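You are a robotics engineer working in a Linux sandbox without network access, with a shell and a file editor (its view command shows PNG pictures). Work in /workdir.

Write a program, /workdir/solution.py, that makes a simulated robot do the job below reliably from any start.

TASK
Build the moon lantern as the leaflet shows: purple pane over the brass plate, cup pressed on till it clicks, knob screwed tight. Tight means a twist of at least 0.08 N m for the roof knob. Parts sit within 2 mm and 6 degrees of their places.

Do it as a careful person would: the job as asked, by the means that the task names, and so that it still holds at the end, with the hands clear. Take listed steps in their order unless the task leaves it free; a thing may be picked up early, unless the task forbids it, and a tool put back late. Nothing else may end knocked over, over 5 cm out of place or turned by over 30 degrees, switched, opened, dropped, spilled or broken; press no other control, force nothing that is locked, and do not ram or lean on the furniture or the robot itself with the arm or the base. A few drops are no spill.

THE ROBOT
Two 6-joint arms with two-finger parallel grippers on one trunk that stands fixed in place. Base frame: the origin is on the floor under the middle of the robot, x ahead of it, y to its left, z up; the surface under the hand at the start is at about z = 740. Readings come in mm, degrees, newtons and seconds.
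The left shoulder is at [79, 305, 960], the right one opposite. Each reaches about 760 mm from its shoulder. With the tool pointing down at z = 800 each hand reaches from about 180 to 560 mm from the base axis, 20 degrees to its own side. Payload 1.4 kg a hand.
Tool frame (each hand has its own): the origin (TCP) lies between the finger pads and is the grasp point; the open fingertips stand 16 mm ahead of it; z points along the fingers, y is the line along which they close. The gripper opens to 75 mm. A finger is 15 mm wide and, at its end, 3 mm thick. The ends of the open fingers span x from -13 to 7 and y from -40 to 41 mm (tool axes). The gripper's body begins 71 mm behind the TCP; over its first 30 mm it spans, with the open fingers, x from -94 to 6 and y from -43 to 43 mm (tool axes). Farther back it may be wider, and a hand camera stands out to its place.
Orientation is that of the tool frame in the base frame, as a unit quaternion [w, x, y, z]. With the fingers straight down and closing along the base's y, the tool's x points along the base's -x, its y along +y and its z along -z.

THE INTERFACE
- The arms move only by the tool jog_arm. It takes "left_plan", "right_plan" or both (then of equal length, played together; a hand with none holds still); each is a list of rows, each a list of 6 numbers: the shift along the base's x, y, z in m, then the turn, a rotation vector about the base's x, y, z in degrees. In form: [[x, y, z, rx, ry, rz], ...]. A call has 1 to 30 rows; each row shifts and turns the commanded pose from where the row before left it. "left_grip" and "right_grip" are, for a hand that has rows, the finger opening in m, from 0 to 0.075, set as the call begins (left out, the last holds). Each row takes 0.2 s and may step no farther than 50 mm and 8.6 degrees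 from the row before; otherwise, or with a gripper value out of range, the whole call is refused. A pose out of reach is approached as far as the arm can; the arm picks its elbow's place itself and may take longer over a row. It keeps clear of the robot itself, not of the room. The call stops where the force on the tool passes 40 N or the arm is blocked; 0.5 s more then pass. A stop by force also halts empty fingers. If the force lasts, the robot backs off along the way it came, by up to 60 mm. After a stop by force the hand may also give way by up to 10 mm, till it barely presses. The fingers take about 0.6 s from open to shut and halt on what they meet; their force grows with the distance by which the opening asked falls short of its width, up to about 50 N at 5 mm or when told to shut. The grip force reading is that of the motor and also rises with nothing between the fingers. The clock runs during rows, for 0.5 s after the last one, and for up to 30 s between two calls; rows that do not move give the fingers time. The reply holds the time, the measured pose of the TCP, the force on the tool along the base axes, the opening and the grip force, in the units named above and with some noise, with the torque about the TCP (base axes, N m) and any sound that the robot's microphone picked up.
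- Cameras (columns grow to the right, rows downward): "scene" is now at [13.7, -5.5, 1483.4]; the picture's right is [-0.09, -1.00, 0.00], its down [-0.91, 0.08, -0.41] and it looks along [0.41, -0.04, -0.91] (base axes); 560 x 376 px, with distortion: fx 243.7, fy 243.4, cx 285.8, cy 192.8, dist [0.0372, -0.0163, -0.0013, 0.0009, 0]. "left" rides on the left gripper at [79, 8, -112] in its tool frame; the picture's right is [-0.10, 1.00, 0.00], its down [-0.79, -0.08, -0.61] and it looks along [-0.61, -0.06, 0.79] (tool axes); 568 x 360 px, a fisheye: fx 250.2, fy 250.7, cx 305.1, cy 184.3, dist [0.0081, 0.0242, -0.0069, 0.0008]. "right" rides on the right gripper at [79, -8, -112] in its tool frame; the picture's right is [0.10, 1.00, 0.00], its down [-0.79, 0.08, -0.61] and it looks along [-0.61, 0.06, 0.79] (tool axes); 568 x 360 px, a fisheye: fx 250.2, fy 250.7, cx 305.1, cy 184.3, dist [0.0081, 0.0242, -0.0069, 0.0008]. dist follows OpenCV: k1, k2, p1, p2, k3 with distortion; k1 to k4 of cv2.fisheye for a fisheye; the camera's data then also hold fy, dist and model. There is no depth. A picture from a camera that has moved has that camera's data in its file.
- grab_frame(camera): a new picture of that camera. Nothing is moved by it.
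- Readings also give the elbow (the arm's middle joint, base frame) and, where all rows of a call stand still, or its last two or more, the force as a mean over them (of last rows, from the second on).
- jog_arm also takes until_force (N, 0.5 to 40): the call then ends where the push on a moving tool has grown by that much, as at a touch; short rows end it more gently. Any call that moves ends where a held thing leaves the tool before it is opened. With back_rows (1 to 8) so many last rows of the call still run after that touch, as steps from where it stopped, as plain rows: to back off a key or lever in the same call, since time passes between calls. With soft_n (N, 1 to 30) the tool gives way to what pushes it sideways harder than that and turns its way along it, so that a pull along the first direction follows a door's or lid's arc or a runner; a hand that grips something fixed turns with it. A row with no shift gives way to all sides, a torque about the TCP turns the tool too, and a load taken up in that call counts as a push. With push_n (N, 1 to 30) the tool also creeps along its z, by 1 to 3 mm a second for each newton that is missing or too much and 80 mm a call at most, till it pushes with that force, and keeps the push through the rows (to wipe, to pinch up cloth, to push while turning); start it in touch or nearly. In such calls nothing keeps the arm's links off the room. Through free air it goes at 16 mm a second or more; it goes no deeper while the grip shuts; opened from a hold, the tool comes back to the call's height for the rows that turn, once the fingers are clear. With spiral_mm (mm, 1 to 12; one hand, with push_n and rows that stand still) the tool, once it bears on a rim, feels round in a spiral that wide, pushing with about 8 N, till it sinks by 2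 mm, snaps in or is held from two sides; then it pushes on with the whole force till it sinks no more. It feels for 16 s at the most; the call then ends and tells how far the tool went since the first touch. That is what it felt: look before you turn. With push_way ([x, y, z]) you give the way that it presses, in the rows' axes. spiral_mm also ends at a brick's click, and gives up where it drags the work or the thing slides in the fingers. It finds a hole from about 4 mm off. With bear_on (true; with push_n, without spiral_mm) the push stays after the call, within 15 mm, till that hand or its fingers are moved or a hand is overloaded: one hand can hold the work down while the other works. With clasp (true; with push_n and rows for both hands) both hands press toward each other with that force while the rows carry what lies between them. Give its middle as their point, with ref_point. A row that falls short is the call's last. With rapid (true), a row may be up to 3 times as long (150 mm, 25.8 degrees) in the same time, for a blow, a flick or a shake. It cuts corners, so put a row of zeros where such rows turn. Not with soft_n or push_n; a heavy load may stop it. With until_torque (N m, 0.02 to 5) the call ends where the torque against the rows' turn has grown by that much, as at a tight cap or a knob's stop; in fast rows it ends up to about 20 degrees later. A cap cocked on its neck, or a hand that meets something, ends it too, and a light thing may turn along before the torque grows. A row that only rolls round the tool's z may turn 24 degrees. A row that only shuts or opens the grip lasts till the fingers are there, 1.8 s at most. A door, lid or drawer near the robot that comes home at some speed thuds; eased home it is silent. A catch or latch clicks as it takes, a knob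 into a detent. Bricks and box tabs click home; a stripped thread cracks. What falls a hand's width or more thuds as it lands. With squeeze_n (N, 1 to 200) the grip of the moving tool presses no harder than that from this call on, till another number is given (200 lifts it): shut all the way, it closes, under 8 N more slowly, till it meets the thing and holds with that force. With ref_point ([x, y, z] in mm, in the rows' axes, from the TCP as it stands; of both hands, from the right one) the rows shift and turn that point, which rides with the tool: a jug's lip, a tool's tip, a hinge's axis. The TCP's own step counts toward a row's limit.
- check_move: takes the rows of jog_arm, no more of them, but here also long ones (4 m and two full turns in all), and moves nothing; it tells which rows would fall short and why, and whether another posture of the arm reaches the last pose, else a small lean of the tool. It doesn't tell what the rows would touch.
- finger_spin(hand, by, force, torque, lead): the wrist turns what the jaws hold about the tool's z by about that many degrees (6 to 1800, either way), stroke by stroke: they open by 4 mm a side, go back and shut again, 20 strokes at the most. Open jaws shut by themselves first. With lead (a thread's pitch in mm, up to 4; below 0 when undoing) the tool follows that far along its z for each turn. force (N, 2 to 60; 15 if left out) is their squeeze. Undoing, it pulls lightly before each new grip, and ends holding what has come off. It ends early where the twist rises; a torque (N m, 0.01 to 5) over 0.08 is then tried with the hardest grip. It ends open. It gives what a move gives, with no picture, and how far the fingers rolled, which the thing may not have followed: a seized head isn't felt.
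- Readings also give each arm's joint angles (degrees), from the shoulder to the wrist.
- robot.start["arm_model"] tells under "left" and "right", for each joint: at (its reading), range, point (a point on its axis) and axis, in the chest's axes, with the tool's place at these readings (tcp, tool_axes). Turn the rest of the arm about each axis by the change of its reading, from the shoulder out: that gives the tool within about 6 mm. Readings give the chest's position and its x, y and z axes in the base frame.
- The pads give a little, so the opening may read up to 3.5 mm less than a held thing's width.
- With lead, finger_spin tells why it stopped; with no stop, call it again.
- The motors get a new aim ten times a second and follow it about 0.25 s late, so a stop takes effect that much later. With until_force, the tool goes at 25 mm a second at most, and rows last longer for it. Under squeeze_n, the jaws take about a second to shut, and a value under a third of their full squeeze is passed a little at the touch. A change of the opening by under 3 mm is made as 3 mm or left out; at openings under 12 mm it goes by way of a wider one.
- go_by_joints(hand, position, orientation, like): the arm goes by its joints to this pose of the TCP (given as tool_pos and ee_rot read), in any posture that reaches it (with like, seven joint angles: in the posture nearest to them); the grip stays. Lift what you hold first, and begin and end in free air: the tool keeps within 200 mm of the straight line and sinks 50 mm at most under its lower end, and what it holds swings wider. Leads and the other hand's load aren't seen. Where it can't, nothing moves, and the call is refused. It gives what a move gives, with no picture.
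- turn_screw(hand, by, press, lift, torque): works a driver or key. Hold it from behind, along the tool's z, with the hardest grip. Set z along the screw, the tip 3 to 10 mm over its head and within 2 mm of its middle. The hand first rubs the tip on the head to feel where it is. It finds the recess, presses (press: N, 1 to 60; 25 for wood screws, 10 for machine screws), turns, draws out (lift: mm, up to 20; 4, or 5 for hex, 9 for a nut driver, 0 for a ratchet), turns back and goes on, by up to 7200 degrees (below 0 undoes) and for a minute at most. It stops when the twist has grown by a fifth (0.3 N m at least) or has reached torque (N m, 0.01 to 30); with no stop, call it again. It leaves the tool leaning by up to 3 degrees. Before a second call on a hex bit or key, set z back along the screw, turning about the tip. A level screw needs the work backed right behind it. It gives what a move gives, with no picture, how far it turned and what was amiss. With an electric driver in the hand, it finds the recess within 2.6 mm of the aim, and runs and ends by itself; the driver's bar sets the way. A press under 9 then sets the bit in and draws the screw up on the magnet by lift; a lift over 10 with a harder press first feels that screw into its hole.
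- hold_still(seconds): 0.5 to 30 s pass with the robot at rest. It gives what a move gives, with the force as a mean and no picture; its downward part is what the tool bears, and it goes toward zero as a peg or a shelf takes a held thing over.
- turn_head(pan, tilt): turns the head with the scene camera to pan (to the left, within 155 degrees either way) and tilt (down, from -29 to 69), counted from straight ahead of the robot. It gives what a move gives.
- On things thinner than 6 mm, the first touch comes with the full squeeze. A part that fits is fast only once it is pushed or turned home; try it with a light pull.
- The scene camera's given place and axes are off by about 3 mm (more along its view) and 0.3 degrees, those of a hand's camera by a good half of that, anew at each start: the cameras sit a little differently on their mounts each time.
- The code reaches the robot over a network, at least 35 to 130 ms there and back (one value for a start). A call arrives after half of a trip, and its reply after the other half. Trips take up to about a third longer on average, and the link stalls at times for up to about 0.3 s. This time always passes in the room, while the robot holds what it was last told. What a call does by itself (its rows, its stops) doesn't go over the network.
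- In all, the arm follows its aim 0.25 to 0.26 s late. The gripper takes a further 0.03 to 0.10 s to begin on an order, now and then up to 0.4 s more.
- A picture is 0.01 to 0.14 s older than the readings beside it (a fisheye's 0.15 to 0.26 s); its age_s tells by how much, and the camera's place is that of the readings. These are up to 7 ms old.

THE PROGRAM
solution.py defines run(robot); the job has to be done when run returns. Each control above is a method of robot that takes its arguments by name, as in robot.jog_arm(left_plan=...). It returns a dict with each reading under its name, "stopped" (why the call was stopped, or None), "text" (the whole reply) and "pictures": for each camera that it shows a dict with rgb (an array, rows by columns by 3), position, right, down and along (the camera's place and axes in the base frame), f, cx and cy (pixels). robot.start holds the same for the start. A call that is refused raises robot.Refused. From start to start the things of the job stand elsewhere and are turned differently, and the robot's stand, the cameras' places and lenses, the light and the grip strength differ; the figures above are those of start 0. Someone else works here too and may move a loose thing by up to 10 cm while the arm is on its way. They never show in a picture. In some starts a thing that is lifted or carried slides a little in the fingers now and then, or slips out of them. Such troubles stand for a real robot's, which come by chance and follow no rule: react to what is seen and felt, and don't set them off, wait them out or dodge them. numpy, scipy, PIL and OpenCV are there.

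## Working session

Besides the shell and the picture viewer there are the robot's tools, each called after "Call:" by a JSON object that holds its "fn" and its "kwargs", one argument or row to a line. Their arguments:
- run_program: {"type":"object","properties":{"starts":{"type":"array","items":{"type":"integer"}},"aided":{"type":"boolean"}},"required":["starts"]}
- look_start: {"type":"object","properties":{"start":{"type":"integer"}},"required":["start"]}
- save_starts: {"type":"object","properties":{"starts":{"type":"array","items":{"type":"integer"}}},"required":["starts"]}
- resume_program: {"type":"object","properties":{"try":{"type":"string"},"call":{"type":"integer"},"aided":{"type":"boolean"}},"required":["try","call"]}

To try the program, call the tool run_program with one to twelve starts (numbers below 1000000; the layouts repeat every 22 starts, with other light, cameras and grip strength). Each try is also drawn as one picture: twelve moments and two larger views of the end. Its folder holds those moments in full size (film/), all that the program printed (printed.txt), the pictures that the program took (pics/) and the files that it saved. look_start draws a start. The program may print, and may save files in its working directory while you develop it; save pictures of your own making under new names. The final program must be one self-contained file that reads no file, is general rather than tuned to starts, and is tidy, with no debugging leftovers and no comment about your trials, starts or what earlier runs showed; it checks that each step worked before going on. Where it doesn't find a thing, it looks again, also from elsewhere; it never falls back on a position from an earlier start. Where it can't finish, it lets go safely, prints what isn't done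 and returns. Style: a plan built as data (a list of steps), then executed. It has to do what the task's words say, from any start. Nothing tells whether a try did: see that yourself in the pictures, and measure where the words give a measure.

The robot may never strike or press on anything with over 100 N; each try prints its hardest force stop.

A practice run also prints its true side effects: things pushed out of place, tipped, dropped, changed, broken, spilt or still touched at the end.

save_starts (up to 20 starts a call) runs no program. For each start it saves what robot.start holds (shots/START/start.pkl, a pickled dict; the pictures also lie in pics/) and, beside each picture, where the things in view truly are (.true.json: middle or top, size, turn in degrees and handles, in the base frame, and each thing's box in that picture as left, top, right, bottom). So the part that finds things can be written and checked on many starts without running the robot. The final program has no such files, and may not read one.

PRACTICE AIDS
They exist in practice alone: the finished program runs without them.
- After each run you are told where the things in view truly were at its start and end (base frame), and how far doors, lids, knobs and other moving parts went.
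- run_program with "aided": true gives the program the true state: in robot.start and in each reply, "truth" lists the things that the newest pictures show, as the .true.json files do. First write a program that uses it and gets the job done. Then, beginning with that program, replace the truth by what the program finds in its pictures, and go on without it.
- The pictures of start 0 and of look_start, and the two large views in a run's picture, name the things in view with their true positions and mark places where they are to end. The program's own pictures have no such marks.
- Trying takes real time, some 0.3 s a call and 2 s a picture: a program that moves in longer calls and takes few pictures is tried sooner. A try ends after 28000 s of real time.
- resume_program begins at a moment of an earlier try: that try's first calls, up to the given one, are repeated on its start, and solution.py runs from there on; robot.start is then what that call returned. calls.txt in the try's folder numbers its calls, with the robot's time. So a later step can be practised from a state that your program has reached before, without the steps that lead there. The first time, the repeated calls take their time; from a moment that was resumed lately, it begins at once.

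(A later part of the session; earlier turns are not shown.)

```bash
cd /workdir; cat src/a_geom.py src/b_kin.py src/c_parts.py
```

```text
import os

os.environ.setdefault("OPENBLAS_NUM_THREADS", "1")

import cv2
import numpy as np
from scipy import ndimage
from scipy.spatial import ConvexHull, cKDTree
from scipy.spatial.transform import Rotation

inv = np.linalg.inv
norm = np.linalg.norm
UP = np.array([0.0, 0.0, 1.0])
TABLE = 740.0
HANDS = ("left", "right")

# Ranges of hue, saturation and brightness, once the picture is balanced so that the table has TABLE_COLOUR.
TABLE_COLOUR = np.float32([0.55, 0.69, 0.56])
COLOURS = {
    "table": ((88, 150), (0.10, 0.40), (0.20, 9)),
    "walnut": ((-15, 42), (0.15, 0.55), (0.10, 0.56)),
    "beech": ((26, 60), (0.18, 0.52), (0.42, 9)),
    "copper": ((8, 33), (0.46, 9), (0.15, 9)),
    "brass": ((33, 62), (0.46, 9), (0.12, 9)),
    "white": ((-90, 88), (-1, 0.22), (0.45, 9)),
    "black": ((-999, 999), (-1, 0.28), (-1, 0.33)),
    "purple": ((-115, -55), (0.22, 9), (0.12, 9)),
    "orange": ((14, 36), (0.55, 9), (0.25, 9)),
    "teal": ((158, 195), (0.38, 9), (0.15, 9)),
    "yellow": ((40, 62), (0.50, 9), (0.25, 9)),
}


# ---------------------------------------------------------------- poses (4 x 4, mm)

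def unit(v):
    return v / (norm(v, axis=-1, keepdims=True) + 1e-12)


def rot(w):
    angle = float(np.sqrt(w[0] * w[0] + w[1] * w[1] + w[2] * w[2]))
    if angle < 1e-12:
        return np.eye(3)
    k = cross_matrix(w) / angle
    return np.eye(3) + np.sin(angle) * k + (1 - np.cos(angle)) * k @ k


def rotvec(r):
    return Rotation.from_matrix(r).as_rotvec()


def pose(r=None, p=None):
    m = np.eye(4)
    if r is not None:
        m[:3, :3] = r
    if p is not None:
        m[:3, 3] = p
    return m


def shift(x=0.0, y=0.0, z=0.0):
    return pose(p=(x, y, z))


def turn(x=0.0, y=0.0, z=0.0):
    return pose(rot(np.radians([x, y, z])))


def twist(v):
    return pose(rot(v[3:]), v[:3])


def untwist(m):
    return np.r_[m[:3, 3], rotvec(m[:3, :3])]


def cross_matrix(v):
    return np.array([[0, -v[2], v[1]], [v[2], 0, -v[0]], [-v[1], v[0], 0]])


def adjoint(m):
    """Carries a twist from the frame m into the frame that m is given in."""
    a = np.zeros((6, 6))
    a[:3, :3] = a[3:, 3:] = m[:3, :3]
    a[:3, 3:] = cross_matrix(m[:3, 3]) @ m[:3, :3]
    return a


def apply(m, points):
    return np.asarray(points, float) @ m[:3, :3].T + m[:3, 3]


def yaw_of(m):
    return np.degrees(np.arctan2(m[1, 0], m[0, 0]))


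def tilt_of(m):
    return np.degrees(np.arccos(np.clip(m[2, 2], -1, 1)))


def wrap(angle, period=360.0):
    return (angle + period / 2) % period - period / 2


def spread(x, y, z, rx, ry, rz):
    """Standard deviations of a pose, given in mm and degrees."""
    return np.r_[x, y, z, np.radians([rx, ry, rz])]


# ---------------------------------------------------------------- shapes

def rect(a, b, z, x=0.0, y=0.0):
    return np.array([[x + i * a / 2, y + j * b / 2, z] for i, j in ((1, 1), (-1, 1), (-1, -1), (1, -1))])


def circle(diameter, z, x=0.0, y=0.0, count=16):
    t = np.arange(count) * 2 * np.pi / count
    return np.c_[x + diameter / 2 * np.cos(t), y + diameter / 2 * np.sin(t), np.full(count, float(z))]


class Shape:
    """A rigid thing as convex solids, which hide what is behind them, and edges, which are looked for."""

    def __init__(self):
        self.solids, self.edges, self.corners = [], [], []

    def solid(self, *rings, colour=None):
        points = np.vstack(rings)
        planes = np.unique(ConvexHull(points).equations.round(5), axis=0)
        middle = (points.min(0) + points.max(0)) / 2
        self.solids.append((planes, middle, norm(points - middle, axis=1).max(), colour))
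        self.corners.append(points)
        return self

    def outline(self, *rings, hole=False):
        """Edges of the surface through a rising stack of rings; a single ring is a mark on a top face."""
        count = len(rings[0])
        nxt = np.roll(np.arange(count), -1)
        sides = [unit(np.cross(b[nxt] - a, b - a[nxt])) * (-1 if hole else 1) for a, b in zip(rings, rings[1:])]
        top = np.tile(UP, (count, 1))
        faces = [-top] + sides + [top] if sides else [top, top]
        for k, ring in enumerate(rings):
            for i in range(count):
                n1, n2 = faces[k][i], faces[k + 1][i]
                self.edges.append((ring[i], ring[nxt[i]], n1, n2, not sides or n1 @ n2 < 0.85))
        for k, side in enumerate(sides):
            for i in range(count):
                self.edges.append((rings[k][i], rings[k + 1][i], side[i - 1], side[i], side[i - 1] @ side[i] < 0.85))
        return self

    def body(self, *rings, colour=None):
        return self.solid(*rings, colour=colour).outline(*rings)

    def done(self, step=2.5):
        rows = []
        for k, (a, b, _, _, _) in enumerate(self.edges):
            count = max(1, int(round(norm(b - a) / step)))
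            keep = range(1, count - 1) if count > 6 else range(count)
            rows += [(k, (i + 0.5) / count) for i in keep]
        self.edge = np.array([r[0] for r in rows], int)
        self.part = np.array([r[1] for r in rows])
        a, b, self.n1, self.n2, self.sharp = (np.array([e[i] for e in self.edges])[self.edge] for i in range(5))
        self.points, self.along = a + self.part[:, None] * (b - a), unit(b - a)
        self.box = np.array([np.vstack(self.corners).min(0), np.vstack(self.corners).max(0)])
        self.middle, self.radius = self.box.mean(0), norm(self.box[1] - self.box[0]) / 2
        self.colours = np.array([list(COLOURS).index(s[3]) if s[3] else -1 for s in self.solids] + [-1])
        return self

    def hit(self, eye, ends, grow=0.0):
        """For lines from eye to ends: the share of the way at which each first meets the shape, and the solid met."""
        way = ends - eye
        length = norm(way, axis=1)
        first, which = np.full(len(ends), np.inf), np.full(len(ends), -1)
        for k, (planes, middle, radius, _) in enumerate(self.solids):
            to = middle - eye
            near = np.flatnonzero(to @ to - (way @ to / length) ** 2 < (radius + 2 * abs(grow)) ** 2)
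            if not len(near):
                continue
            rate = way[near] @ planes[:, :3].T
            rate[np.abs(rate) < 1e-9] = 1e-9
            t = (grow - planes[:, :3] @ eye - planes[:, 3]) / rate
            enter, leave = np.where(rate < 0, t, 0).max(1), np.where(rate > 0, t, np.inf).min(1)
            met = (enter < leave) & (enter < first[near])
            first[near[met]], which[near[met]] = enter[met], k
        return first, which

    def distance(self, points):
        """A lower bound of each point's distance from the shape; below zero inside."""
        return np.min([(points @ s[0][:, :3].T + s[0][:, 3]).max(1) for s in self.solids], axis=0)


# ---------------------------------------------------------------- arm kinematics

SHOULDER_OFFSET, UPPER_ARM, FOREARM, WRIST = 20.0, 264.0, np.array([-60.0, 0.0, 245.0]), 74.0
TCP_FROM_WRIST = np.array([44.0, 0.0, 166.3])


def about(axis, angle):
    """Rotations about one base axis, for an array of angles."""
    i, j = (axis + 1) % 3, (axis + 2) % 3
    r = np.zeros(np.shape(angle) + (3, 3))
    r[..., axis, axis] = 1
    r[..., i, i] = r[..., j, j] = np.cos(angle)
    r[..., j, i] = np.sin(angle)
    r[..., i, j] = -r[..., j, i]
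    return r


class Chain:
    """One arm. Joints, in radians: azimuth, three pitches, side tilt and roll. Works on arrays of postures."""

    def __init__(self, start, hand):
        model, used = start["arm_model"][hand], [0, 1, 3, 4, 5, 6]
        self.used, self.side = used, 1 if hand == "left" else -1
        self.sign = np.array([-self.side, 1, 1, 1, -self.side, -self.side])
        self.zero = np.radians([0, 0, 0, 0, 90, 0])
        self.low, self.high = np.sort([self.joints(column) for column in np.array(model["range"]).T], axis=0)
        self.origin = np.array(start["chest position"]) + [*model["point"][0][:2], model["point"][1][2]]

    def joints(self, angles):
        return self.sign * (np.radians(np.asarray(angles, float)[self.used]) - self.zero)

    def links(self, q):
        """The joints' points (6), their axes (6) and the tool's pose."""
        q = np.asarray(q)
        swing = about(2, q[..., 0])
        upper, fore, wrist = (swing @ about(1, q[..., 1:k].sum(-1)) for k in (2, 3, 4))
        tilted = wrist @ about(0, q[..., 4])
        points = [self.origin + 0 * swing[..., 0]]
        for step in (SHOULDER_OFFSET * swing[..., 0], UPPER_ARM * upper[..., 2], fore @ FOREARM, WRIST * wrist[..., 2]):
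            points.append(points[-1] + step)
        tool = np.zeros(q.shape[:-1] + (4, 4))
        tool[..., :3, :3] = tilted @ about(2, q[..., 5])
        tool[..., :3, 3] = points[-1] + tool[..., :3, :3] @ TCP_FROM_WRIST
        tool[..., 3, 3] = 1
        axes = [swing[..., 2]] + [swing[..., 1]] * 3 + [wrist[..., 0], tilted[..., 2]]
        return np.stack(points + points[-1:], -2), np.stack(axes, -2), tool

    def tool(self, q):
        return self.links(q)[2]

    def jacobian(self, q):
        points, axes, tool = self.links(q)
        return np.vstack([np.cross(axes, tool[:3, 3] - points).T, axes.T])

    def solve(self, tool):
        """Postures for tool poses, and how many degrees each keeps from the limits (below zero: out of reach)."""
        r = tool[..., :3, :3]
        wrist = tool[..., :3, 3] - r @ TCP_FROM_WRIST - self.origin
        azimuth = np.arctan2(wrist[..., 1], wrist[..., 0])
        r = about(2, -azimuth) @ r
        pitch = np.arctan2(r[..., 0, 2], r[..., 2, 2]) % (2 * np.pi)
        out = np.hypot(wrist[..., 0], wrist[..., 1]) - SHOULDER_OFFSET - WRIST * np.sin(pitch)
        up = wrist[..., 2] - WRIST * np.cos(pitch)
        fore, span = norm(FOREARM), np.hypot(out, up)
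        cos = (span ** 2 - UPPER_ARM ** 2 - fore ** 2) / (2 * UPPER_ARM * fore)
        bend = np.arccos(np.clip(cos, -1, 1))
        shoulder = np.arctan2(out, up) - np.arctan2(fore * np.sin(bend), UPPER_ARM + fore * np.cos(bend))
        elbow = bend - np.arctan2(FOREARM[0], FOREARM[2])
        q = np.stack([azimuth, shoulder, elbow, pitch - shoulder - elbow,
                      -np.arcsin(np.clip(r[..., 1, 2], -1, 1)), np.arctan2(r[..., 1, 0], r[..., 1, 1])], -1)
        return q, np.where(cos > 1, -10 - 100 * (cos - 1), self.room(q))

    def room(self, q):
        straight = np.degrees(q[..., 2] + np.arctan2(FOREARM[0], FOREARM[2]))
        return np.minimum(np.degrees(np.minimum(q - self.low, self.high - q).min(-1)), (straight - 15) / 2)


# ---------------------------------------------------------------- the kit

QUARTERS = [turn(z=90 * k) for k in range(4)]
PANES = ("purple", "orange", "teal", "yellow")


def block(a, b, low, high, x=0.0, y=0.0):
    return rect(a, b, low, x, y), rect(a, b, high, x, y)


def turned(*profile):
    return [circle(diameter, z, count=32 if profile[0][0] > 15 else 12) for diameter, z in profile]


def base_shape():
    shape = Shape().body(*block(132, 132, 0, 20), colour="walnut").body(*turned((8, 20), (8, 28)), colour="brass")
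    for quarter in QUARTERS:
        shape.outline(apply(quarter, rect(14, 14, 20, 45, 45)))
    return shape


def post_shape():
    corner = [(10, 10), (2.5, 10), (2.5, 5), (-2.5, 5), (-2.5, 10), (-10, 10)]
    ring = np.array(corner + [(-10, -10)] + [(y, x) for x, y in corner[:0:-1]], float)
    shape = Shape().solid(*block(20, 20, 0, 100), colour="black")
    shape.outline(*[np.c_[ring, np.full(len(ring), z)] for z in (0, 100)])
    return shape.body(*block(13, 13, -12, 0), colour="black").body(*turned((7, 100), (7, 107.5), (4, 110)), colour="brass")


def crown_shape():
    shape = Shape().outline(*block(120, 120, 0, 12)).outline(*block(61, 61, 0, 12), hole=True)
    for quarter in QUARTERS:
        shape.solid(*[apply(quarter, ring) for ring in block(120, 29.5, 0, 12, 0, 45.25)], colour="walnut")
        shape.outline(apply(quarter, circle(8, 12, 45, 45)))
    return shape


def roof_shape():
    shape = Shape().body(*block(112, 112, 6, 9), rect(28, 28, 37), colour="copper")
    shape.body(*block(28, 28, 37, 57), colour="copper").body(*block(60, 60, 0, 6), colour="copper")
    return shape.body(*turned((6, 57), (6, 67)), colour="brass")


def pane_rack_shape():
    return Shape().body(*block(104, 216, 0, 24), colour="beech")


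SHAPES = {
    "base": base_shape().done(4),
    "post": post_shape().done(),
    "crown": crown_shape().done(4),
    "roof": roof_shape().done(3),
    "cup": Shape().body(*turned((44, 0), (44, 20)), colour="brass").done(),
    "candle": Shape().body(*turned((36.5, 0), (36.5, 43)), colour="white")
                     .solid(*turned((4, 43), (9, 51), (1, 62))).done(),
    "knob": Shape().body(*turned((24, 0), (24, 4), (28, 7), (28, 19), (22, 26), (8, 30)), colour="brass")
                   .solid(*turned((7, 30), (1, 35)), colour="brass").done(),
    "post rack": Shape().body(*block(250, 56, 0, 20), colour="beech").done(5),
    "pane rack": pane_rack_shape().done(5),
    **{pane: Shape().body(*block(79, 4, 0, 98), colour=pane).done() for pane in PANES},
}

RACK_OF_POSTS = [shift(60 * i - 90, 0, 20) @ QUARTERS[i % 2] for i in range(4)]
RACK_OF_PANES = [shift(0, 56 * i - 84, 8) for i in range(4)]
POSTS = ("post 1", "post 2", "post 3", "post 4")
PLATE = np.array([[x, -62.5, 20.0] for x in range(-24, 25, 4)])


def kind(name):
    return "post" if name in POSTS else "pane" if name in PANES else name


def shape_of(name):
    return SHAPES["post" if name in POSTS else name]


# ---------------------------------------------------------------- the robot's own shapes

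def finger_shape(side):
    sections = ((-63, -58, 25), (-50, -50, 25.5), (-7, -21, 8.5), (16, -4, 3))
    rings = [rect(6 - back, thick, z, (6 + back) / 2, side * thick / 2) for z, back, thick in sections]
    return Shape().body(*rings[:2]).body(*rings[1:3]).body(*rings[2:]).done(6)


def palm_shape():
    shape = Shape()
    for x in (-69, -19):
        shape.body(*block(50, 86, -101, -64, x), rect(50, 86, -63, x))
    shape.body(*[circle(76, z, -44, 0, 8) for z in (-200, -150, -101)])
    return shape.body(*block(76, 16, -128, -108, 28)).done(12)


FINGERS = [(side, finger_shape(side)) for side in (1, -1)]
PALM = palm_shape()
CAMERA = Shape().body(*block(32, 32, -28, 4)).done(10)
LINK = Shape().body(*block(90, 90, -45, 300)).done(60)
STAND = Shape().body(*block(400, 820, 860, 922, -34)).done(200)
```

```bash
cd /workdir; cat src/d_picture.py src/e_belief.py
```

```text
# ---------------------------------------------------------------- pictures

TURNS = 8


class Picture:
    """One picture with its lens, and maps of where it shows each colour and edges of each direction."""

    def __init__(self, camera, data):
        self.camera, self.rgb = camera, np.asarray(data["rgb"])
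        self.focal = np.array([data["f"], data.get("fy", data["f"])])
        self.centre = np.array([data["cx"], data["cy"]])
        self.lens, self.fisheye = np.asarray(data["dist"], float), data["model"] == "fisheye"
        left, _, right = np.linalg.svd(np.array([data["right"], data["down"], data["along"]]).T)
        self.told = pose(left @ right, data["position"])
        self.size = np.array(self.rgb.shape[1::-1])
        self.light = ((np.arange(256) / 255) ** 2.2).astype(np.float32)[self.rgb]
        self.maps = {}

    def project(self, points):
        k = self.lens
        if self.fisheye:
            radius = np.hypot(points[..., 0], points[..., 1]) + 1e-9
            angle = np.arctan2(radius, points[..., 2])
            a2 = angle * angle
            scale = angle * (1 + a2 * (k[0] + a2 * (k[1] + a2 * (k[2] + a2 * k[3])))) / radius
            return points[..., :2] * scale[..., None] * self.focal + self.centre
        x, y = (np.clip(points[..., i] / np.maximum(points[..., 2], 1), -2, 2) for i in (0, 1))
        r2 = x * x + y * y
        scale = 1 + r2 * (k[0] + r2 * (k[1] + r2 * k[4]))
        return np.stack([x * scale + 2 * k[2] * x * y + k[3] * (r2 + 2 * x * x),
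                         y * scale + k[2] * (r2 + 2 * y * y) + 2 * k[3] * x * y], -1) * self.focal + self.centre

    def shows(self, points):
        pixels = self.project(points)
        ahead = unit(points)[..., 2] > 0.45
        return ahead & (pixels > 4).all(-1) & (pixels < self.size - 5).all(-1)

    def sample(self, image, pixels):
        pixels = pixels.astype(np.float32)
        return cv2.remap(image, pixels[..., 0], pixels[..., 1], cv2.INTER_LINEAR)

    def table_colour(self, eye, known=None):
        """The commonest tint where the table must be, or the known one if too little of it is in view."""
        x, y = np.meshgrid(np.arange(340, 700, 6.0), np.arange(-450, 550, 6.0))
        points = apply(inv(eye), np.stack([x, y, 0 * x + TABLE], -1))
        shown = self.shows(points)
        values = self.sample(self.rgb, self.project(points))[shown].astype(np.float32) / 255
        values = values[(values[:, 1] > 0.25) & (values[:, 1] > 1.03 * values[:, [0, 2]].max(1))]
        if known is not None and len(values) < 1500 or not len(values):
            return TABLE_COLOUR if known is None else known
        return np.median(values, 0)

    def classify(self, table):
        hsv = cv2.cvtColor(self.rgb * (TABLE_COLOUR / table / 255).astype(np.float32), cv2.COLOR_RGB2HSV)
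        channels = ((hsv[..., 0] + 130) % 360 - 130, hsv[..., 1].copy(), hsv[..., 2].copy())
        self.colour = np.zeros((len(COLOURS) + 1,) + self.rgb.shape[:2], np.float32)
        for image, ranges in zip(self.colour, COLOURS.values()):
            depth = [np.minimum(c - low, high - c) / soft for c, (low, high), soft in zip(channels, ranges, (7, 0.1, 0.1))]
            np.clip(np.minimum(np.minimum(depth[0], depth[1]), depth[2]) + 0.5, 0, 1, out=image)

    def stack(self, blur):
        """The colour maps followed by the edge maps, blurred and flattened."""
        if not self.maps:
            smooth = cv2.GaussianBlur(self.rgb.astype(np.float32), (0, 0), 0.7)
            gx, gy = (cv2.Sobel(smooth, -1, *order, scale=1 / 8) for order in ((1, 0), (0, 1)))
            total = np.ones((1, 3), np.float32)
            xx, yy, xy = (cv2.transform(a * b, total) for a, b in ((gx, gx), (gy, gy), (gx, gy)))
            same, differ = (xx - yy) / (xx + yy + 60), 2 * xy / (xx + yy + 60)
            angles = np.arange(TURNS, dtype=np.float32) * np.float32(2 * np.pi / TURNS)
            self.maps[0] = [*self.colour] + [same * np.cos(a) + differ * np.sin(a) for a in angles]
        if blur not in self.maps:
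            self.maps[blur] = np.array([cv2.GaussianBlur(m, (0, 0), blur) for m in self.maps[0]]).ravel()
        return self.maps[blur]

    def flat_index(self, channel, pixels):
        column = np.clip(np.rint(pixels[..., 0]).astype(int), 0, self.size[0] - 1)
        row = np.clip(np.rint(pixels[..., 1]).astype(int), 0, self.size[1] - 1)
        return (channel * self.size[1] + row) * self.size[0] + column

    def edges_near(self, pixels, normals, reach):
        """Along each normal: the offset of the likeliest edge, and its contrast (zero where there is none)."""
        offsets = np.arange(-reach - 1.5, reach + 1.51, 0.5)
        line = pixels[:, None] + offsets[None, :, None] * normals[:, None]
        aside = normals[:, None, ::-1] * [0.8, -0.8]
        profile = sum(self.sample(self.light, line + k * aside) for k in (-1, 0, 1)) / 3
        slope = norm(profile[:, 2:] - profile[:, :-2], axis=2) / np.sqrt(profile.mean((1, 2)) + 0.01)[:, None]
        before, here, after, offsets = slope[:, :-2], slope[:, 1:-1], slope[:, 2:], offsets[2:-2]
        merit = (here >= before) * (here >= after) * here / (here + 0.12) * np.exp(-0.5 * (offsets / reach) ** 2)
        best, rows = merit.argmax(1), np.arange(len(pixels))
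        a, b, c = before[rows, best], here[rows, best], after[rows, best]
        offset = offsets[best] + 0.25 * np.clip((a - c) / np.minimum(a - 2 * b + c, -1e-9), -1, 1)
        return offset, b * (merit[rows, best] > 0)


def hidden(eye, points, bodies):
    """Which of the points lie behind one of the bodies, each given as pose, shape and margin."""
    behind = np.zeros(len(points), bool)
    way = unit(points - eye)
    for place, shape, margin in bodies:
        to = apply(place, shape.middle) - eye
        near = np.flatnonzero(~behind & (to @ to - np.maximum(way @ to, 0) ** 2 < (shape.radius + margin) ** 2))
        if len(near):
            back = inv(place)
            behind[near] = shape.hit(apply(back, eye), apply(back, points[near]), margin)[0] < 1
    return behind


class Outline:
    """The points on a thing's edges that a camera should see, with the colour due on either side of each."""

    def __init__(self, picture, shape, seen_from, bodies):
        eye = inv(seen_from)[:3, 3]
        view = eye - shape.points
        one, other = (shape.n1 * view).sum(1), (shape.n2 * view).sum(1)
        keep = np.flatnonzero(np.where(shape.sharp, (one > 0) | (other > 0), one * other < 0))
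        keep = keep[shape.hit(eye, shape.points[keep], -0.15)[0] > 1]
        self.whole = len(keep)
        keep = keep[picture.shows(apply(seen_from, shape.points[keep]))]
        keep = keep[~hidden(np.zeros(3), apply(seen_from, shape.points[keep]), bodies)]
        points, along, view = shape.points[keep], shape.along[keep], view[keep]
        across = unit(np.cross(view, along)) * (norm(view, axis=1) / picture.focal[0])[:, None]
        pixels = picture.project(apply(seen_from, points))
        ahead = picture.project(apply(seen_from, points + along)) - pixels
        normals = unit(ahead)[:, ::-1] * [1, -1]
        normals *= np.sign(((picture.project(apply(seen_from, points + across)) - pixels) * normals).sum(1))[:, None]
        solid = shape.hit(eye, np.vstack([points + k * across for k in (0.4, -0.4, 1.6, -1.6)]))[1].reshape(4, -1)
        rim = (solid[:2] < 0).any(0)
        gaps = pixels[None] - pixels[:, None]
        crowded = ((np.abs((gaps * normals[:, None]).sum(2)) < 2.2) & (np.abs(normals @ normals.T) > 0.8)
                   & (np.abs((gaps * unit(ahead)[:, None]).sum(2)) < np.maximum(2.5, 2.5 * norm(ahead, axis=1))[:, None])
                   & (norm(np.cross(points[None] - points[:, None], along[:, None]), axis=2) > 1.5)).any(1)
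        use = (rim | ~crowded) & (norm(ahead, axis=1) * norm(view, axis=1) > 0.15 * picture.focal[0])
        self.share = len(keep) / max(self.whole, 1)
        self.points, self.normals, self.rim = points[use], normals[use], rim[use]
        self.sides = shape.colours[solid[2:, use]]
        self.pixel_mm = norm(view[use], axis=1) / picture.focal[0]

    def pixels(self, picture, seen_from):
        """Where the points fall, and how that changes with a twist of the thing."""
        points = apply(seen_from, self.points)
        pixels = picture.project(points)
        rate = np.stack([(picture.project(points + 0.01 * axis) - pixels) / 0.01 for axis in seen_from[:3, :3].T], -1)
        return pixels, np.concatenate([rate, np.cross(self.points[:, None], rate)], -1)

    def probes(self, pixels):
        """Places, maps and weights whose weighted sum is high where the thing is: its edges, and its colour inside only."""
        angle = np.arctan2(self.normals[:, 1], self.normals[:, 0])
        edge = len(COLOURS) + 1 + np.rint(angle / np.pi * TURNS).astype(int) % TURNS
        own = np.where(self.sides < 0, self.sides[::-1], self.sides)
        weight = np.where(self.sides < 0, -0.5, 0.5 + 0.3 * self.rim) * (own >= 0)
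        return (np.stack([pixels, pixels + 1.6 * self.normals, pixels - 1.6 * self.normals], 1),
                np.c_[edge, own.T % (len(COLOURS) + 1)], np.c_[0.5 + 0.5 * self.rim, weight.T])


# ---------------------------------------------------------------- what is where

ARM_ERRORS = {  # standard deviations; all but the last two blocks are joint errors in degrees
    "offset": [2.5] * 6, "gain": [0.6] * 6, "backlash": [0.08] * 6, "flex": [0.5] * 3, "drift": [0.25] * 6,
    "jitter": [0.10, 0.07, 0.08, 0.15, 0.15, 0.15], "origin": [1.5] * 3, "mount": [1.5, 1.5, 1.5, 0.2, 0.2, 0.2],
}
BACKLASH = np.radians([0.2, 0.05, 0.05, 0.2, 0.2, 0.2])
MID_POSTURE = np.radians([0, 40, 80, 50, 0, 0])
NAMES = ("pane rack", "post rack", "roof", "base", "crown", "cup", "candle", "knob") + POSTS + PANES
ON_TABLE = spread(0, 0, 0.15, 0.05, 0.05, 0)


class Belief:
    """A Kalman filter over the arms' errors, the cameras' errors and the poses of all things."""

    def __init__(self, arms):
        self.arms, self.block, sizes = arms, {}, []
        blocks = [((hand, key), size) for hand in HANDS for key, size in ARM_ERRORS.items()]
        for key, size in blocks + [("scene", [3, 3, 4, 0.3, 0.3, 0.3])] + [(name, [0] * 6) for name in NAMES]:
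            self.block[key] = slice(len(sizes), len(sizes) + len(size))
            sizes += list(size if key[1] == "origin" else spread(*size) if key[1] == "mount" or key == "scene"
                          else np.radians(size))
        self.sizes = np.array(sizes, float)
        self.x, self.cov = np.zeros(len(sizes)), np.diag(self.sizes ** 2)
        self.local, self.holder, self.parent = {}, {}, {}
        self.head = None

    # ---- arms and cameras

    def joint_errors(self, hand, q, slack):
        """The matrix that turns the state into the differences between true and read joint angles."""
        points, axes, _ = self.arms[hand].chain.links(q)
        rows = np.zeros((6, len(self.x)))
        for key, factor in (("offset", 1), ("gain", q - MID_POSTURE), ("backlash", slack), ("drift", 1), ("jitter", 1)):
            rows[:, self.block[hand, key]] = np.eye(6) * factor
        rows[1:4, self.block[hand, "flex"]] = np.diag(np.cross(axes[1], points[1:4] - points[4])[:, 2] / 400)
        return rows

    def tool(self, hand, q=None, slack=None, rate=False):
        """The true pose of a tool; with rate, also how it twists with the state."""
        arm = self.arms[hand]
        q, slack = arm.q if q is None else q, arm.slack if slack is None else slack
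        errors = self.joint_errors(hand, q, slack)
        points, axes, tool = arm.chain.links(q - BACKLASH * slack + errors @ self.x)
        tool[:3, 3] += self.x[self.block[hand, "origin"]]
        if not rate:
            return tool
        change = np.vstack([np.cross(points, axes).T, axes.T]) @ errors
        change[:3, self.block[hand, "origin"]] = np.eye(3)
        return tool, change

    def reading_for(self, hand, tool):
        """The joint readings at which the tool truly has this pose, backlash aside."""
        true, _ = self.arms[hand].chain.solve(shift(*-self.x[self.block[hand, "origin"]]) @ tool)
        errors = self.joint_errors(hand, true - self.x[self.block[hand, "offset"]], np.zeros(6))
        errors[:, self.block[hand, "jitter"]] = 0
        return true - errors @ self.x

    def arm_moved(self, hand, by):
        """Errors that belong to one posture fade as the arm leaves it."""
        for key, kept in (("drift", np.exp(-norm(by) / 0.8)), ("jitter", 0.7 * np.exp(-norm(by) / 0.02))):
            block = self.block[hand, key]
            self.x[block] *= kept
            self.cov[block] *= kept
            self.cov[:, block] *= kept
            self.cov[block, block] += np.diag(self.sizes[block] ** 2 * (1 - kept ** 2))

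    def frame(self, key, local, hand):
        """The pose of something fixed to a hand or to the room, and how it twists with the state."""
        place, change = self.tool(hand, rate=True) if hand else (np.eye(4), np.zeros((6, len(self.x))))
        place = place @ local @ twist(self.x[self.block[key]])
        change[:, self.block[key]] += adjoint(place)
        return place, change

    def camera(self, name):
        if name == "scene":
            return self.frame("scene", self.head, None)
        return self.frame((name, "mount"), self.arms[name].mount, name)

    # ---- things

    def thing(self, name):
        return self.frame(name, self.local[name], self.holder.get(name))

    def pose(self, name):
        hand = self.holder.get(name)
        return (self.tool(hand) if hand else np.eye(4)) @ self.local[name] @ twist(self.x[self.block[name]])

    def family(self, name):
        return [name] + [n for child in NAMES if self.parent.get(child) == name for n in self.family(child)]

    def root(self, name):
        return self.root(self.parent[name]) if name in self.parent else name

    def assign(self, name, local, change, noise):
        """Gives a thing a new pose, whose error is change times the state's error, plus noise."""
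        block = self.block[name]
        self.local[name], self.x[block] = local, 0
        rows = change @ self.cov
        own = rows @ change.T + noise
        self.cov[block], self.cov[:, block] = rows, rows.T
        self.cov[block, block] = own

    @staticmethod
    def noise(place, sizes, about):
        carry = adjoint(inv(place) @ about) * sizes
        return carry @ carry.T

    def put(self, name, place, sizes):
        """A thing stands alone on the table."""
        self.holder.pop(name, None)
        self.parent.pop(name, None)
        about = shift(*apply(place, shape_of(name).middle)[:2], TABLE)
        self.assign(name, place, np.zeros((6, len(self.x))), self.noise(place, sizes + ON_TABLE, about))

    def join(self, name, parent, offset, sizes):
        """A thing sits in another one."""
        self.holder.pop(name, None)
        self.parent[name] = parent
        place, change = self.thing(parent)
        self.assign(name, place @ offset, adjoint(inv(place @ offset)) @ change, np.diag(sizes ** 2))

    def take(self, name, hand, grasp):
        """The fingers close: they centre and square the thing, and leave the rest of its pose as it was."""
        (place, change), (tool, tool_change) = self.thing(name), self.tool(hand, rate=True)
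        free = np.array([1, 0, 1, 0, 1, 0])
        local = inv(grasp @ twist(free * untwist(inv(grasp) @ inv(place) @ tool)))
        change = adjoint(inv(local)) @ (free[:, None] * (adjoint(inv(tool)) @ (change - tool_change)))
        self.assign(name, local, change, self.noise(local, spread(0.7, 0.2, 0.7, 0.4, 1.0, 0.4), np.eye(4)))
        self.parent.pop(name, None)
        self.holder[name] = hand

    def loosen(self, name, sizes):
        """A thing, and all that sits in it, may have moved: on the table, or in the fingers."""
        hand = self.holder.get(name)
        about = self.tool(hand) if hand else shift(*apply(self.pose(name), shape_of(name).middle)[:2], TABLE)
        if name in self.parent:
            about = self.pose(name)
        carry = np.zeros((len(self.x), 6))
        for member in self.family(name):
            carry[self.block[member]] = adjoint(inv(self.pose(member)) @ about) * sizes
        self.cov += carry @ carry.T

    def copy(self):
        return self.x.copy(), self.cov.copy(), dict(self.local), dict(self.holder), dict(self.parent)

    def restore(self, saved):
        self.x, self.cov, self.local, self.holder, self.parent = (part.copy() for part in saved)

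    def hand_bodies(self, hand, tool=None):
        arm = self.arms[hand]
        tool = self.tool(hand) if tool is None else tool
        return [(tool @ shift(y=side * arm.width / 2), shape) for side, shape in FINGERS] + [(tool, PALM)]

    def arm_bodies(self, hand):
        arm = self.arms[hand]
        points, axes, _ = arm.chain.links(arm.q)
        bodies = self.hand_bodies(hand) + [(self.tool(hand) @ arm.mount, CAMERA)]
        for start, end in (points[1:3], points[2:4]):
            way = unit(end - start)
            bodies.append((pose(np.c_[np.cross(axes[1], way), axes[1], way], start), LINK))
        return bodies


# ---------------------------------------------------------------- fitting things to pictures

class Sight:
    """Fits the belief to one picture."""

    def __init__(self, belief, picture):
        self.belief, self.picture = belief, picture
        self.random = np.random.default_rng(0)

    def relative(self, names):
        """Each thing's pose as the camera sees it, and how these twist with the state."""
        eye, eye_change = self.belief.camera(self.picture.camera)
        things = [self.belief.thing(name) for name in names]
        return ([inv(eye) @ place for place, _ in things],
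                np.vstack([adjoint(inv(place)) @ (change - eye_change) for place, change in things]))

    def robot_bodies(self):
        bodies = [(np.eye(4), STAND, 6.0)]
        for hand in HANDS:
            own = hand == self.picture.camera
            bodies += [(p, s, 2.0 if own else 6.0) for p, s in (self.belief.hand_bodies if own else self.belief.arm_bodies)(hand)]
        return bodies

    def outlines(self, names):
        belief = self.belief
        back = inv(belief.camera(self.picture.camera)[0])
        places = {name: back @ belief.pose(name) for name in belief.local}
        robot = [(back @ place, shape, margin) for place, shape, margin in self.robot_bodies()]
        outlines = {}
        for name in names:
            shape = shape_of(name)
            if self.picture.shows(apply(places[name], shape.points[::7])).any():
                others = [(place, shape_of(n), -0.3 if belief.root(n) == belief.root(name) else 1.0)
                          for n, place in places.items() if n != name]
                outline = Outline(self.picture, shape, places[name], robot + others)
                if outline.rim.sum() >= 8:
                    outlines[name] = outline
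        return outlines

    def search(self, outlines):
        """Tries poses as widely as they are in doubt, and moves the belief to the one that matches best."""
        belief, picture = self.belief, self.picture
        places, change = self.relative(list(outlines))
        values, vectors = np.linalg.eigh(change @ belief.cov @ change.T)
        vectors, sizes = vectors[:, values > 1e-10], np.sqrt(values[values > 1e-10])
        probes, moves = [], []
        for k, (outline, place) in enumerate(zip(outlines.values(), places)):
            pixels, rate = outline.pixels(picture, place)
            probes.append(outline.probes(pixels))
            moves.append(rate @ (vectors * sizes)[6 * k:6 * k + 6])
        chosen = self.random.permutation(sum(map(len, moves)))[:160]
        spots, channels, weights = (np.concatenate(column)[chosen] for column in zip(*probes))
        moves = np.concatenate(moves)[chosen]
        _, reach, modes = np.linalg.svd(moves.reshape(2 * len(chosen), -1), full_matrices=False)
        reach /= np.sqrt(len(chosen))
        modes, reach = modes[reach > 0.4][:7], reach[reach > 0.4][:7]
        if not len(reach):
            return
        moves = (moves @ modes.T).reshape(-1, len(reach))
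        stages = ((2.5, int(np.clip(40 * reach[0] ** 2, 300, 2500)), 9.0), (2.5, 300, 3.0), (2.5, 200, 1.5),
                  (0.8, 300, 1.2), (0.8, 200, 0.6))
        best = np.zeros((1, len(reach)))
        for blur, count, step in stages[0 if reach[0] > 1.5 else 3:]:
            width = np.minimum(1.2, step / reach) if step < 9 else 1.2
            trials = best[self.random.integers(len(best), size=count)] + width * self.random.normal(size=(count, len(reach)))
            trials = np.vstack([best, trials])
            at = spots + (trials @ moves.T).reshape(len(trials), -1, 1, 2)
            score = (picture.stack(blur)[picture.flat_index(channels, at)] * weights).sum((1, 2)) / len(chosen)
            best = trials[np.argsort(0.004 * (trials ** 2).sum(1) - score)[:8]]
        belief.x += belief.cov @ change.T @ (vectors / sizes) @ (modes.T @ best[0])

    def measure(self, outline, place, reach):
        """The normal equations that the edges near an outline give for a twist of the thing, and how well it matches."""
        pixels, rate = outline.pixels(self.picture, place)
        offset, contrast = self.picture.edges_near(pixels, outline.normals, reach)
        rows = (rate * outline.normals[..., None]).sum(1)
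        sigma = np.hypot(0.3, 0.2 / outline.pixel_mm)
        clear = contrast ** 2 / (contrast ** 2 + 0.04 ** 2)
        weight = clear * (0.5 + 0.5 * outline.rim) / (1 + (offset / (sigma * max(1, reach / 1.5))) ** 2) ** 1.5
        weight *= min(1, 40 / len(pixels)) / sigma ** 2
        spots, channels, signs = outline.probes(pixels)
        tint = self.picture.colour.ravel()[self.picture.flat_index(channels[:, 1:], spots[:, 1:])]
        inside = signs[:, 1:] > 0
        met = clear * np.exp(-0.5 * (offset / (2.2 * sigma)) ** 2)
        match = np.sqrt(np.average(met, weights=0.15 + outline.rim) * min(1, 0.15 + tint[inside].sum() / max(inside.sum(), 1)))
        normal, middle = rows.T @ (rows * weight[:, None]), outline.points.mean(0)
        bias = np.hypot(0.12, 0.3 * outline.pixel_mm.mean())
        lever = np.sqrt(((outline.points - middle) ** 2).sum(1).mean())
        carry = adjoint(shift(*middle)) * np.repeat([bias, 0.6 * bias / lever], 3)
        damp = inv(np.eye(6) + normal @ carry @ carry.T)
        return damp @ normal, damp @ rows.T @ (weight * offset), match

    def fit(self, names, least=0.6):
        """Fits the things together and keeps what the well matched ones tell. Gives each seen thing's match."""
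        belief, before = self.belief, self.belief.x.copy()
        outlines = self.outlines(names)
        if outlines:
            self.search(outlines)
            outlines = self.outlines(names)
        if not outlines:
            belief.x = before
            return {}
        size = 6 * len(outlines)
        for reach in (3, 2, 1.5, 1.5, 1.5):
            places, change = self.relative(list(outlines))
            information, pull, matches = np.zeros((size, size)), np.zeros(size), {}
            for k, (name, outline) in enumerate(outlines.items()):
                block = slice(6 * k, 6 * k + 6)
                normal, gradient, matches[name] = self.measure(outline, places[k], reach)
                if matches[name] > (least if reach < 2 else least / 2):
                    information[block, block], pull[block] = normal, gradient
            gain = belief.cov @ change.T @ inv(np.eye(size) + information @ change @ belief.cov @ change.T)
            belief.x = before + gain @ (pull + information @ change @ (belief.x - before))
        belief.cov -= gain @ information @ change @ belief.cov
        belief.cov = (belief.cov + belief.cov.T) / 2
        self.shares = {name: outline.share for name, outline in outlines.items()}
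        return matches

    # ---- finding things anew

    def from_above(self, channel, height, skip=()):
        """A colour map laid flat at a height, on the table's grid, and where it is in plain view."""
        belief, picture = self.belief, self.picture
        eye = belief.camera(picture.camera)[0]
        points = np.dstack([*GRID, np.full(GRID[0].shape, TABLE + height)])
        seen = apply(inv(eye), points)
        cover = np.zeros(picture.rgb.shape[:2], np.uint8)
        bodies = [(belief.pose(n), shape_of(n)) for n in belief.local if n not in skip]
        for place, shape in bodies + [body[:2] for body in self.robot_bodies()]:
            corners = apply(inv(eye) @ place, shape.points)
            corners = corners[unit(corners)[:, 2] > 0.2]
            if len(corners) > 2:
                cv2.fillConvexPoly(cover, cv2.convexHull(np.rint(picture.project(corners)).astype(np.int32)), 255)
        pixels = picture.project(seen)
        plain = picture.shows(seen) & (picture.sample(cv2.dilate(cover, np.ones((3, 3))), pixels) == 0)
        return picture.sample(picture.colour[channel], pixels) * plain, plain

    def guesses(self, name, rests, near=None):
        """Lists of likely poses, one list for each place where the thing's colour lies amid bare table."""
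        shape, found = shape_of(name), []
        for rest, period in rests:
            height = apply(rest, np.vstack(shape.corners))[:, 2].max()
            height = height if height < 25 else 10 if name == "roof" else height / 2
            skip = self.belief.family(name)
            (own, plain), (table, _) = (self.from_above(c, height, skip) for c in (shape.colours[0], 0))
            if near is not None:
                own = own * (np.hypot(GRID[0] - near[0], GRID[1] - near[1]) < near[2] + shape.radius)
            half = int(shape.radius / CELL) + 5
            for yaw in np.arange(0, period, 30 if shape.radius < 40 else 10):
                place = turn(z=yaw) @ shift(*-apply(rest, shape.middle)[:2]) @ rest
                inner = np.zeros((2 * half + 1,) * 2, np.float32)
                for corners in shape.corners:
                    cells = np.rint(16 * (apply(place, corners)[:, :2] / CELL + half)).astype(np.int32)
                    cv2.fillConvexPoly(inner, cv2.convexHull(cells), 1, shift=4)
                ring = cv2.dilate(inner, np.ones((7, 7))) - cv2.dilate(inner, np.ones((3, 3)))
                inner, ring = inner / inner.sum(), ring / ring.sum()
                filled = cv2.filter2D(own, -1, inner - ring / 2)
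                score = np.maximum(filled, 0) * (0.2 + cv2.filter2D(table + np.float32(0.4) * ~plain, -1, ring))
                found.append((score, place))
        for _ in range(3):
            peaks = [(score.max(), np.unravel_index(score.argmax(), score.shape), place) for score, place in found]
            peaks.sort(key=lambda peak: -peak[0])
            if peaks[0][0] < 0.1:
                return
            yield [shift(GRID[0][cell], GRID[1][cell], TABLE) @ place for value, cell, place in peaks[:12]
                   if value > (0.6 if shape.radius < 40 else 0.85) * peaks[0][0]]
            cell = peaks[0][1]
            for score, _ in found:
                score[np.hypot(GRID[0] - GRID[0][cell], GRID[1] - GRID[1][cell]) < shape.radius] = 0

    def find(self, name, rests, contents=None, near=None):
        """Looks for a thing all over the table. What sits in it, given as poses in its frame, goes along."""
        belief, saved, best = self.belief, self.belief.copy(), (0.62, None)
        for places in self.guesses(name, rests, near):
            for place in places:
                belief.restore(saved)
                belief.put(name, place, spread(6, 6, 0, 0, 0, 12 if shape_of(name).radius < 40 else 5))
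                for part, (offset, sizes) in (contents or {}).items():
                    belief.join(part, name, offset, sizes)
                match = self.fit([name], 0.4).get(name, 0)
                if match > best[0]:
                    best = (match, belief.copy())
            if best[0] > 0.8:
                break
        belief.restore(best[1] or saved)
        return best[0] if best[1] else 0.0


CELL = 4.0
GRID = np.meshgrid(np.arange(100, 860, CELL), np.arange(-700, 760, CELL))
```

```bash
cd /workdir; cat dev.py t5.py e7.py
```

```text
import glob,pickle,sys,time,io,contextlib
for f in sorted(glob.glob('/workdir/src/*.py')): exec(compile(open(f).read(),f,'exec'))
np.set_printoptions(precision=2,suppress=True,linewidth=220)
def save(n,im): cv2.imwrite('/workdir/v/'+n+'.png',np.ascontiguousarray(im[...,::-1]))
def true_poses(truth):
    out={}; posts=[]; panes=[]
    for t in truth:
        n=t['name']; x,y,z=t['centre']; Y=turn(z=t['yaw'])
        if n=='roof knob': out['knob']=shift(x,y,z)@Y@turn(y=t['tilt'])@shift(z=-17.5)
        elif n=='grooved post': posts.append(shift(x,y,z-49)@Y)
        elif n=='lantern pane': panes.append(shift(x,y,z)@Y@turn(x=-2.3)@shift(z=-49))
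        elif n.split()[0] in('lantern','battery','candle','pane','post'): out[{'lantern base':'base','battery candle':'candle','lantern crown':'crown','lantern roof':'roof','candle cup':'cup','pane holder':'pane rack','post holder':'post rack'}[n]]=shift(x,y,t['foot_top_z'][0])@Y
    if len(posts)==4: out.update({f'post {i+1}':p for i,p in enumerate(posts)})
    if len(panes)==4: out.update(zip(('purple','orange','teal','yellow'),panes))
    return out
def q2R(q): return Rotation.from_quat([q[1],q[2],q[3],q[0]]).as_matrix()
def overlay(sight,names=None,s=2,matches={}):
    p=sight.picture; b=sight.belief; im=cv2.resize((255*(p.rgb/255.)**.75).astype(np.uint8),None,fx=s,fy=s,interpolation=cv2.INTER_CUBIC); back=inv(b.camera(p.camera)[0])
    for n,o in sight.outlines(names or list(b.local)).items():
        u=(p.project(apply(back@b.pose(n),o.points))+.5)*s-.5
        for q,r in zip(u,o.rim): cv2.circle(im,tuple(np.round(q*16).astype(int)),10,(255,0,255) if r else (0,255,255),-1,cv2.LINE_AA,4)
        if n in matches: cv2.putText(im,'%.2f'%matches[n],tuple(u[u[:,1].argmin()].astype(int)),0,.5,(255,255,0) if matches[n]>.6 else (255,0,0),1,cv2.LINE_AA)
    return im
from dev import *
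class A:
    def __init__(s,st,h):
        s.h=h; s.chain=Chain(st,h); s.q=s.chain.joints(st[h+'_joint angles']); s.slack=np.zeros(6); s.width=75.
        s.mount=inv(s.chain.tool(s.q))@Picture(h,st['pictures'][h]).told
    def upd(s,r,b):
        q=s.chain.joints(r[s.h+'_joint angles']); d=q-s.q; s.slack=np.clip(s.slack+d/np.radians(.25),-1,1); s.q=q; s.width=r[s.h+'_width']; b.arm_moved(s.h,d)
UPR=np.eye(4); LY=shift(z=14)@turn(y=90)
RESTS={'pane rack':[(UPR,180)],'post rack':[(UPR,180)],'roof':[(UPR,90)],'base':[(UPR,90)],'crown':[(UPR,90)],'cup':[(UPR,1)],'candle':[(UPR,1)],'knob':[(LY,360)]}
def go(f,show=False):
    L=pickle.load(open(f,'rb')); arms={h:A(L[0][1],h) for h in HANDS}; b=Belief(arms); tab={}; ims=[]; TP={}
    for t,r,c in L: TP={**true_poses(r.get('truth',[])),**TP}
    for t,r,c in L[1:]:
        if t[:2]=='go': arms[t[3:]].upd(r,b)
        if t[:4]!='grab': continue
        cam=t[5:]; t0=time.process_time(); p=Picture(cam,r['pictures'][cam])
        if cam=='scene': b.head=p.told
        tab[cam]=p.table_colour(b.camera(cam)[0],tab.get(cam)); p.classify(tab[cam]); S=Sight(b,p); m={}
        if cam=='scene':
            for n,rs in RESTS.items():
                con=None
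                if n=='post rack': con={k:(o,spread(.3,.3,.1,.3,.3,1)) for k,o in zip(POSTS,RACK_OF_POSTS)}
                if n=='pane rack': con={k:(o,spread(1.5,1,.1,2.5,.1,.7)) for k,o in zip(PANES,RACK_OF_PANES)}
                m[n]=S.find(n,rs,con)
                if n=='pane rack' and m[n]:
                    R=b.pose(n); R=R if R[0,1]>0 else R@turn(z=180)
                    for k,o in zip(('orange','yellow','purple','teal'),RACK_OF_PANES): b.join(k,n,inv(b.pose(n))@R@o,spread(1.5,1,.1,2.5,.1,.7))
                if n=='post rack' and m[n]:
                    R=b.pose(n); R=R if R[1,0]<0 else R@turn(z=180)
                    for k,o in zip(POSTS,RACK_OF_POSTS): b.join(k,n,inv(b.pose(n))@R@o,spread(.3,.3,.1,.3,.3,1))
            m.update(S.fit([n for n in POSTS+PANES if n in b.local]))
        else: m=S.fit(list(b.local))
        print(cam,'%.1fs'%(time.process_time()-t0),' '.join('%s %.2f'%(n.replace('post ','p').replace('pane ','g')[:5],v) for n,v in m.items()))
        if show: ims.append(overlay(S,matches=m,s=1.4)[:500,:780])
    print('  err',{n:np.round(apply(b.pose(n),shape_of(n).middle)-apply(TP[n],shape_of(n).middle)).astype(int).tolist() for n in b.local if n in TP and n not in POSTS[1:]+PANES[1:]}, 'knob dir',np.degrees(np.arccos(b.pose('knob')[:3,2]@TP['knob'][:3,2])).round() if 'knob' in b.local else None)
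    if show: save('a',np.vstack([np.hstack(ims[i:i+2]) for i in(0,2,4)]))
    return b
if __name__=='__main__':
    for s in sys.argv[1:]: print(s); go(f'runs/007_start{s}/log.pkl',len(sys.argv)==2)

import pickle,time
def q2R(q): return Rotation.from_quat([q[1],q[2],q[3],q[0]]).as_matrix()
class X:
    def __init__(s,robot):
        s.r=robot; s.last=dict(robot.start); s.log=[('start',dict(robot.start),None)]
        s.c={h:Chain(robot.start,h) for h in HANDS}
        s.cmd={h:s.q(h) for h in HANDS}
    def q(s,h): return s.c[h].joints(s.last[h+'_joint angles'])
    def note(s,tag,r):
        s.last=dict(s.last,**r); s.log.append((tag,dict(r),{h:s.cmd[h].copy() for h in HANDS}))
    def goq(s,h,q,n=None,rest=0,**kw):
        c=s.c[h]; q0=s.cmd[h]
        if n is None:
            a,b=c.tool(q0),c.tool(q); n=int(max(1,np.ceil(norm(a[:3,3]-b[:3,3])/30),np.ceil(np.degrees(norm(rotvec(b[:3,:3]@a[:3,:3].T)))/6)))
        T=c.tool(np.linspace(q0,q,n+1))
        rows=[[*((b[:3,3]-a[:3,3])/1000),*np.degrees(rotvec(b[:3,:3]@a[:3,:3].T))] for a,b in zip(T,T[1:])]+[[0]*6]*rest
        r=s.r.jog_arm(**{h+'_plan':rows},**kw); s.cmd[h]=np.array(q); s.note('go '+h,r)
        print(len(s.log),h,r['time_s'],'q-qc',np.round(np.degrees(s.q(h)-q),1),r[h+'_tool_pos'],r[h+'_contact_force'],r['stopped'],[l for l in r['text'].split('\n') if not l.startswith(('left','right','chest','head','time'))]); return r
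    def go(s,h,M,**kw):
        q,m=s.c[h].solve(M); assert m>0; return s.goq(h,q,**kw)
    def grab(s,c):
        r=s.r.grab_frame(camera=c); s.note('grab '+c,r)
def run(robot):
    x=X(robot)
    try: main(x)
    finally: pickle.dump(x.log,open('log.pkl','wb'))
def main(x):
    D=turn(y=180); park={'left':shift(130,560,1000)@turn(z=70)@D,'right':shift(130,-560,1000)@turn(z=-70)@D}
    for h in HANDS: x.go(h,park[h])
    x.note('head',x.r.turn_head(pan=0,tilt=62)); x.grab('scene')
    for h,s in (('left',1),('right',-1)):
        x.go(h,shift(380,s*330,980)@turn(y=170),rest=2); x.grab(h)
        x.go(h,shift(480,s*300,930)@turn(y=160),rest=2); x.grab(h)
        x.go(h,shift(440,s*80,930)@turn(z=-s*40)@turn(y=160),rest=2); x.grab(h)
        x.go(h,shift(380,s*330,980)@turn(y=170)); x.go(h,park[h])
    import os; print(os.getcwd(),os.path.exists('/workdir/NOTES.md'),os.cpu_count(),time.time())
```

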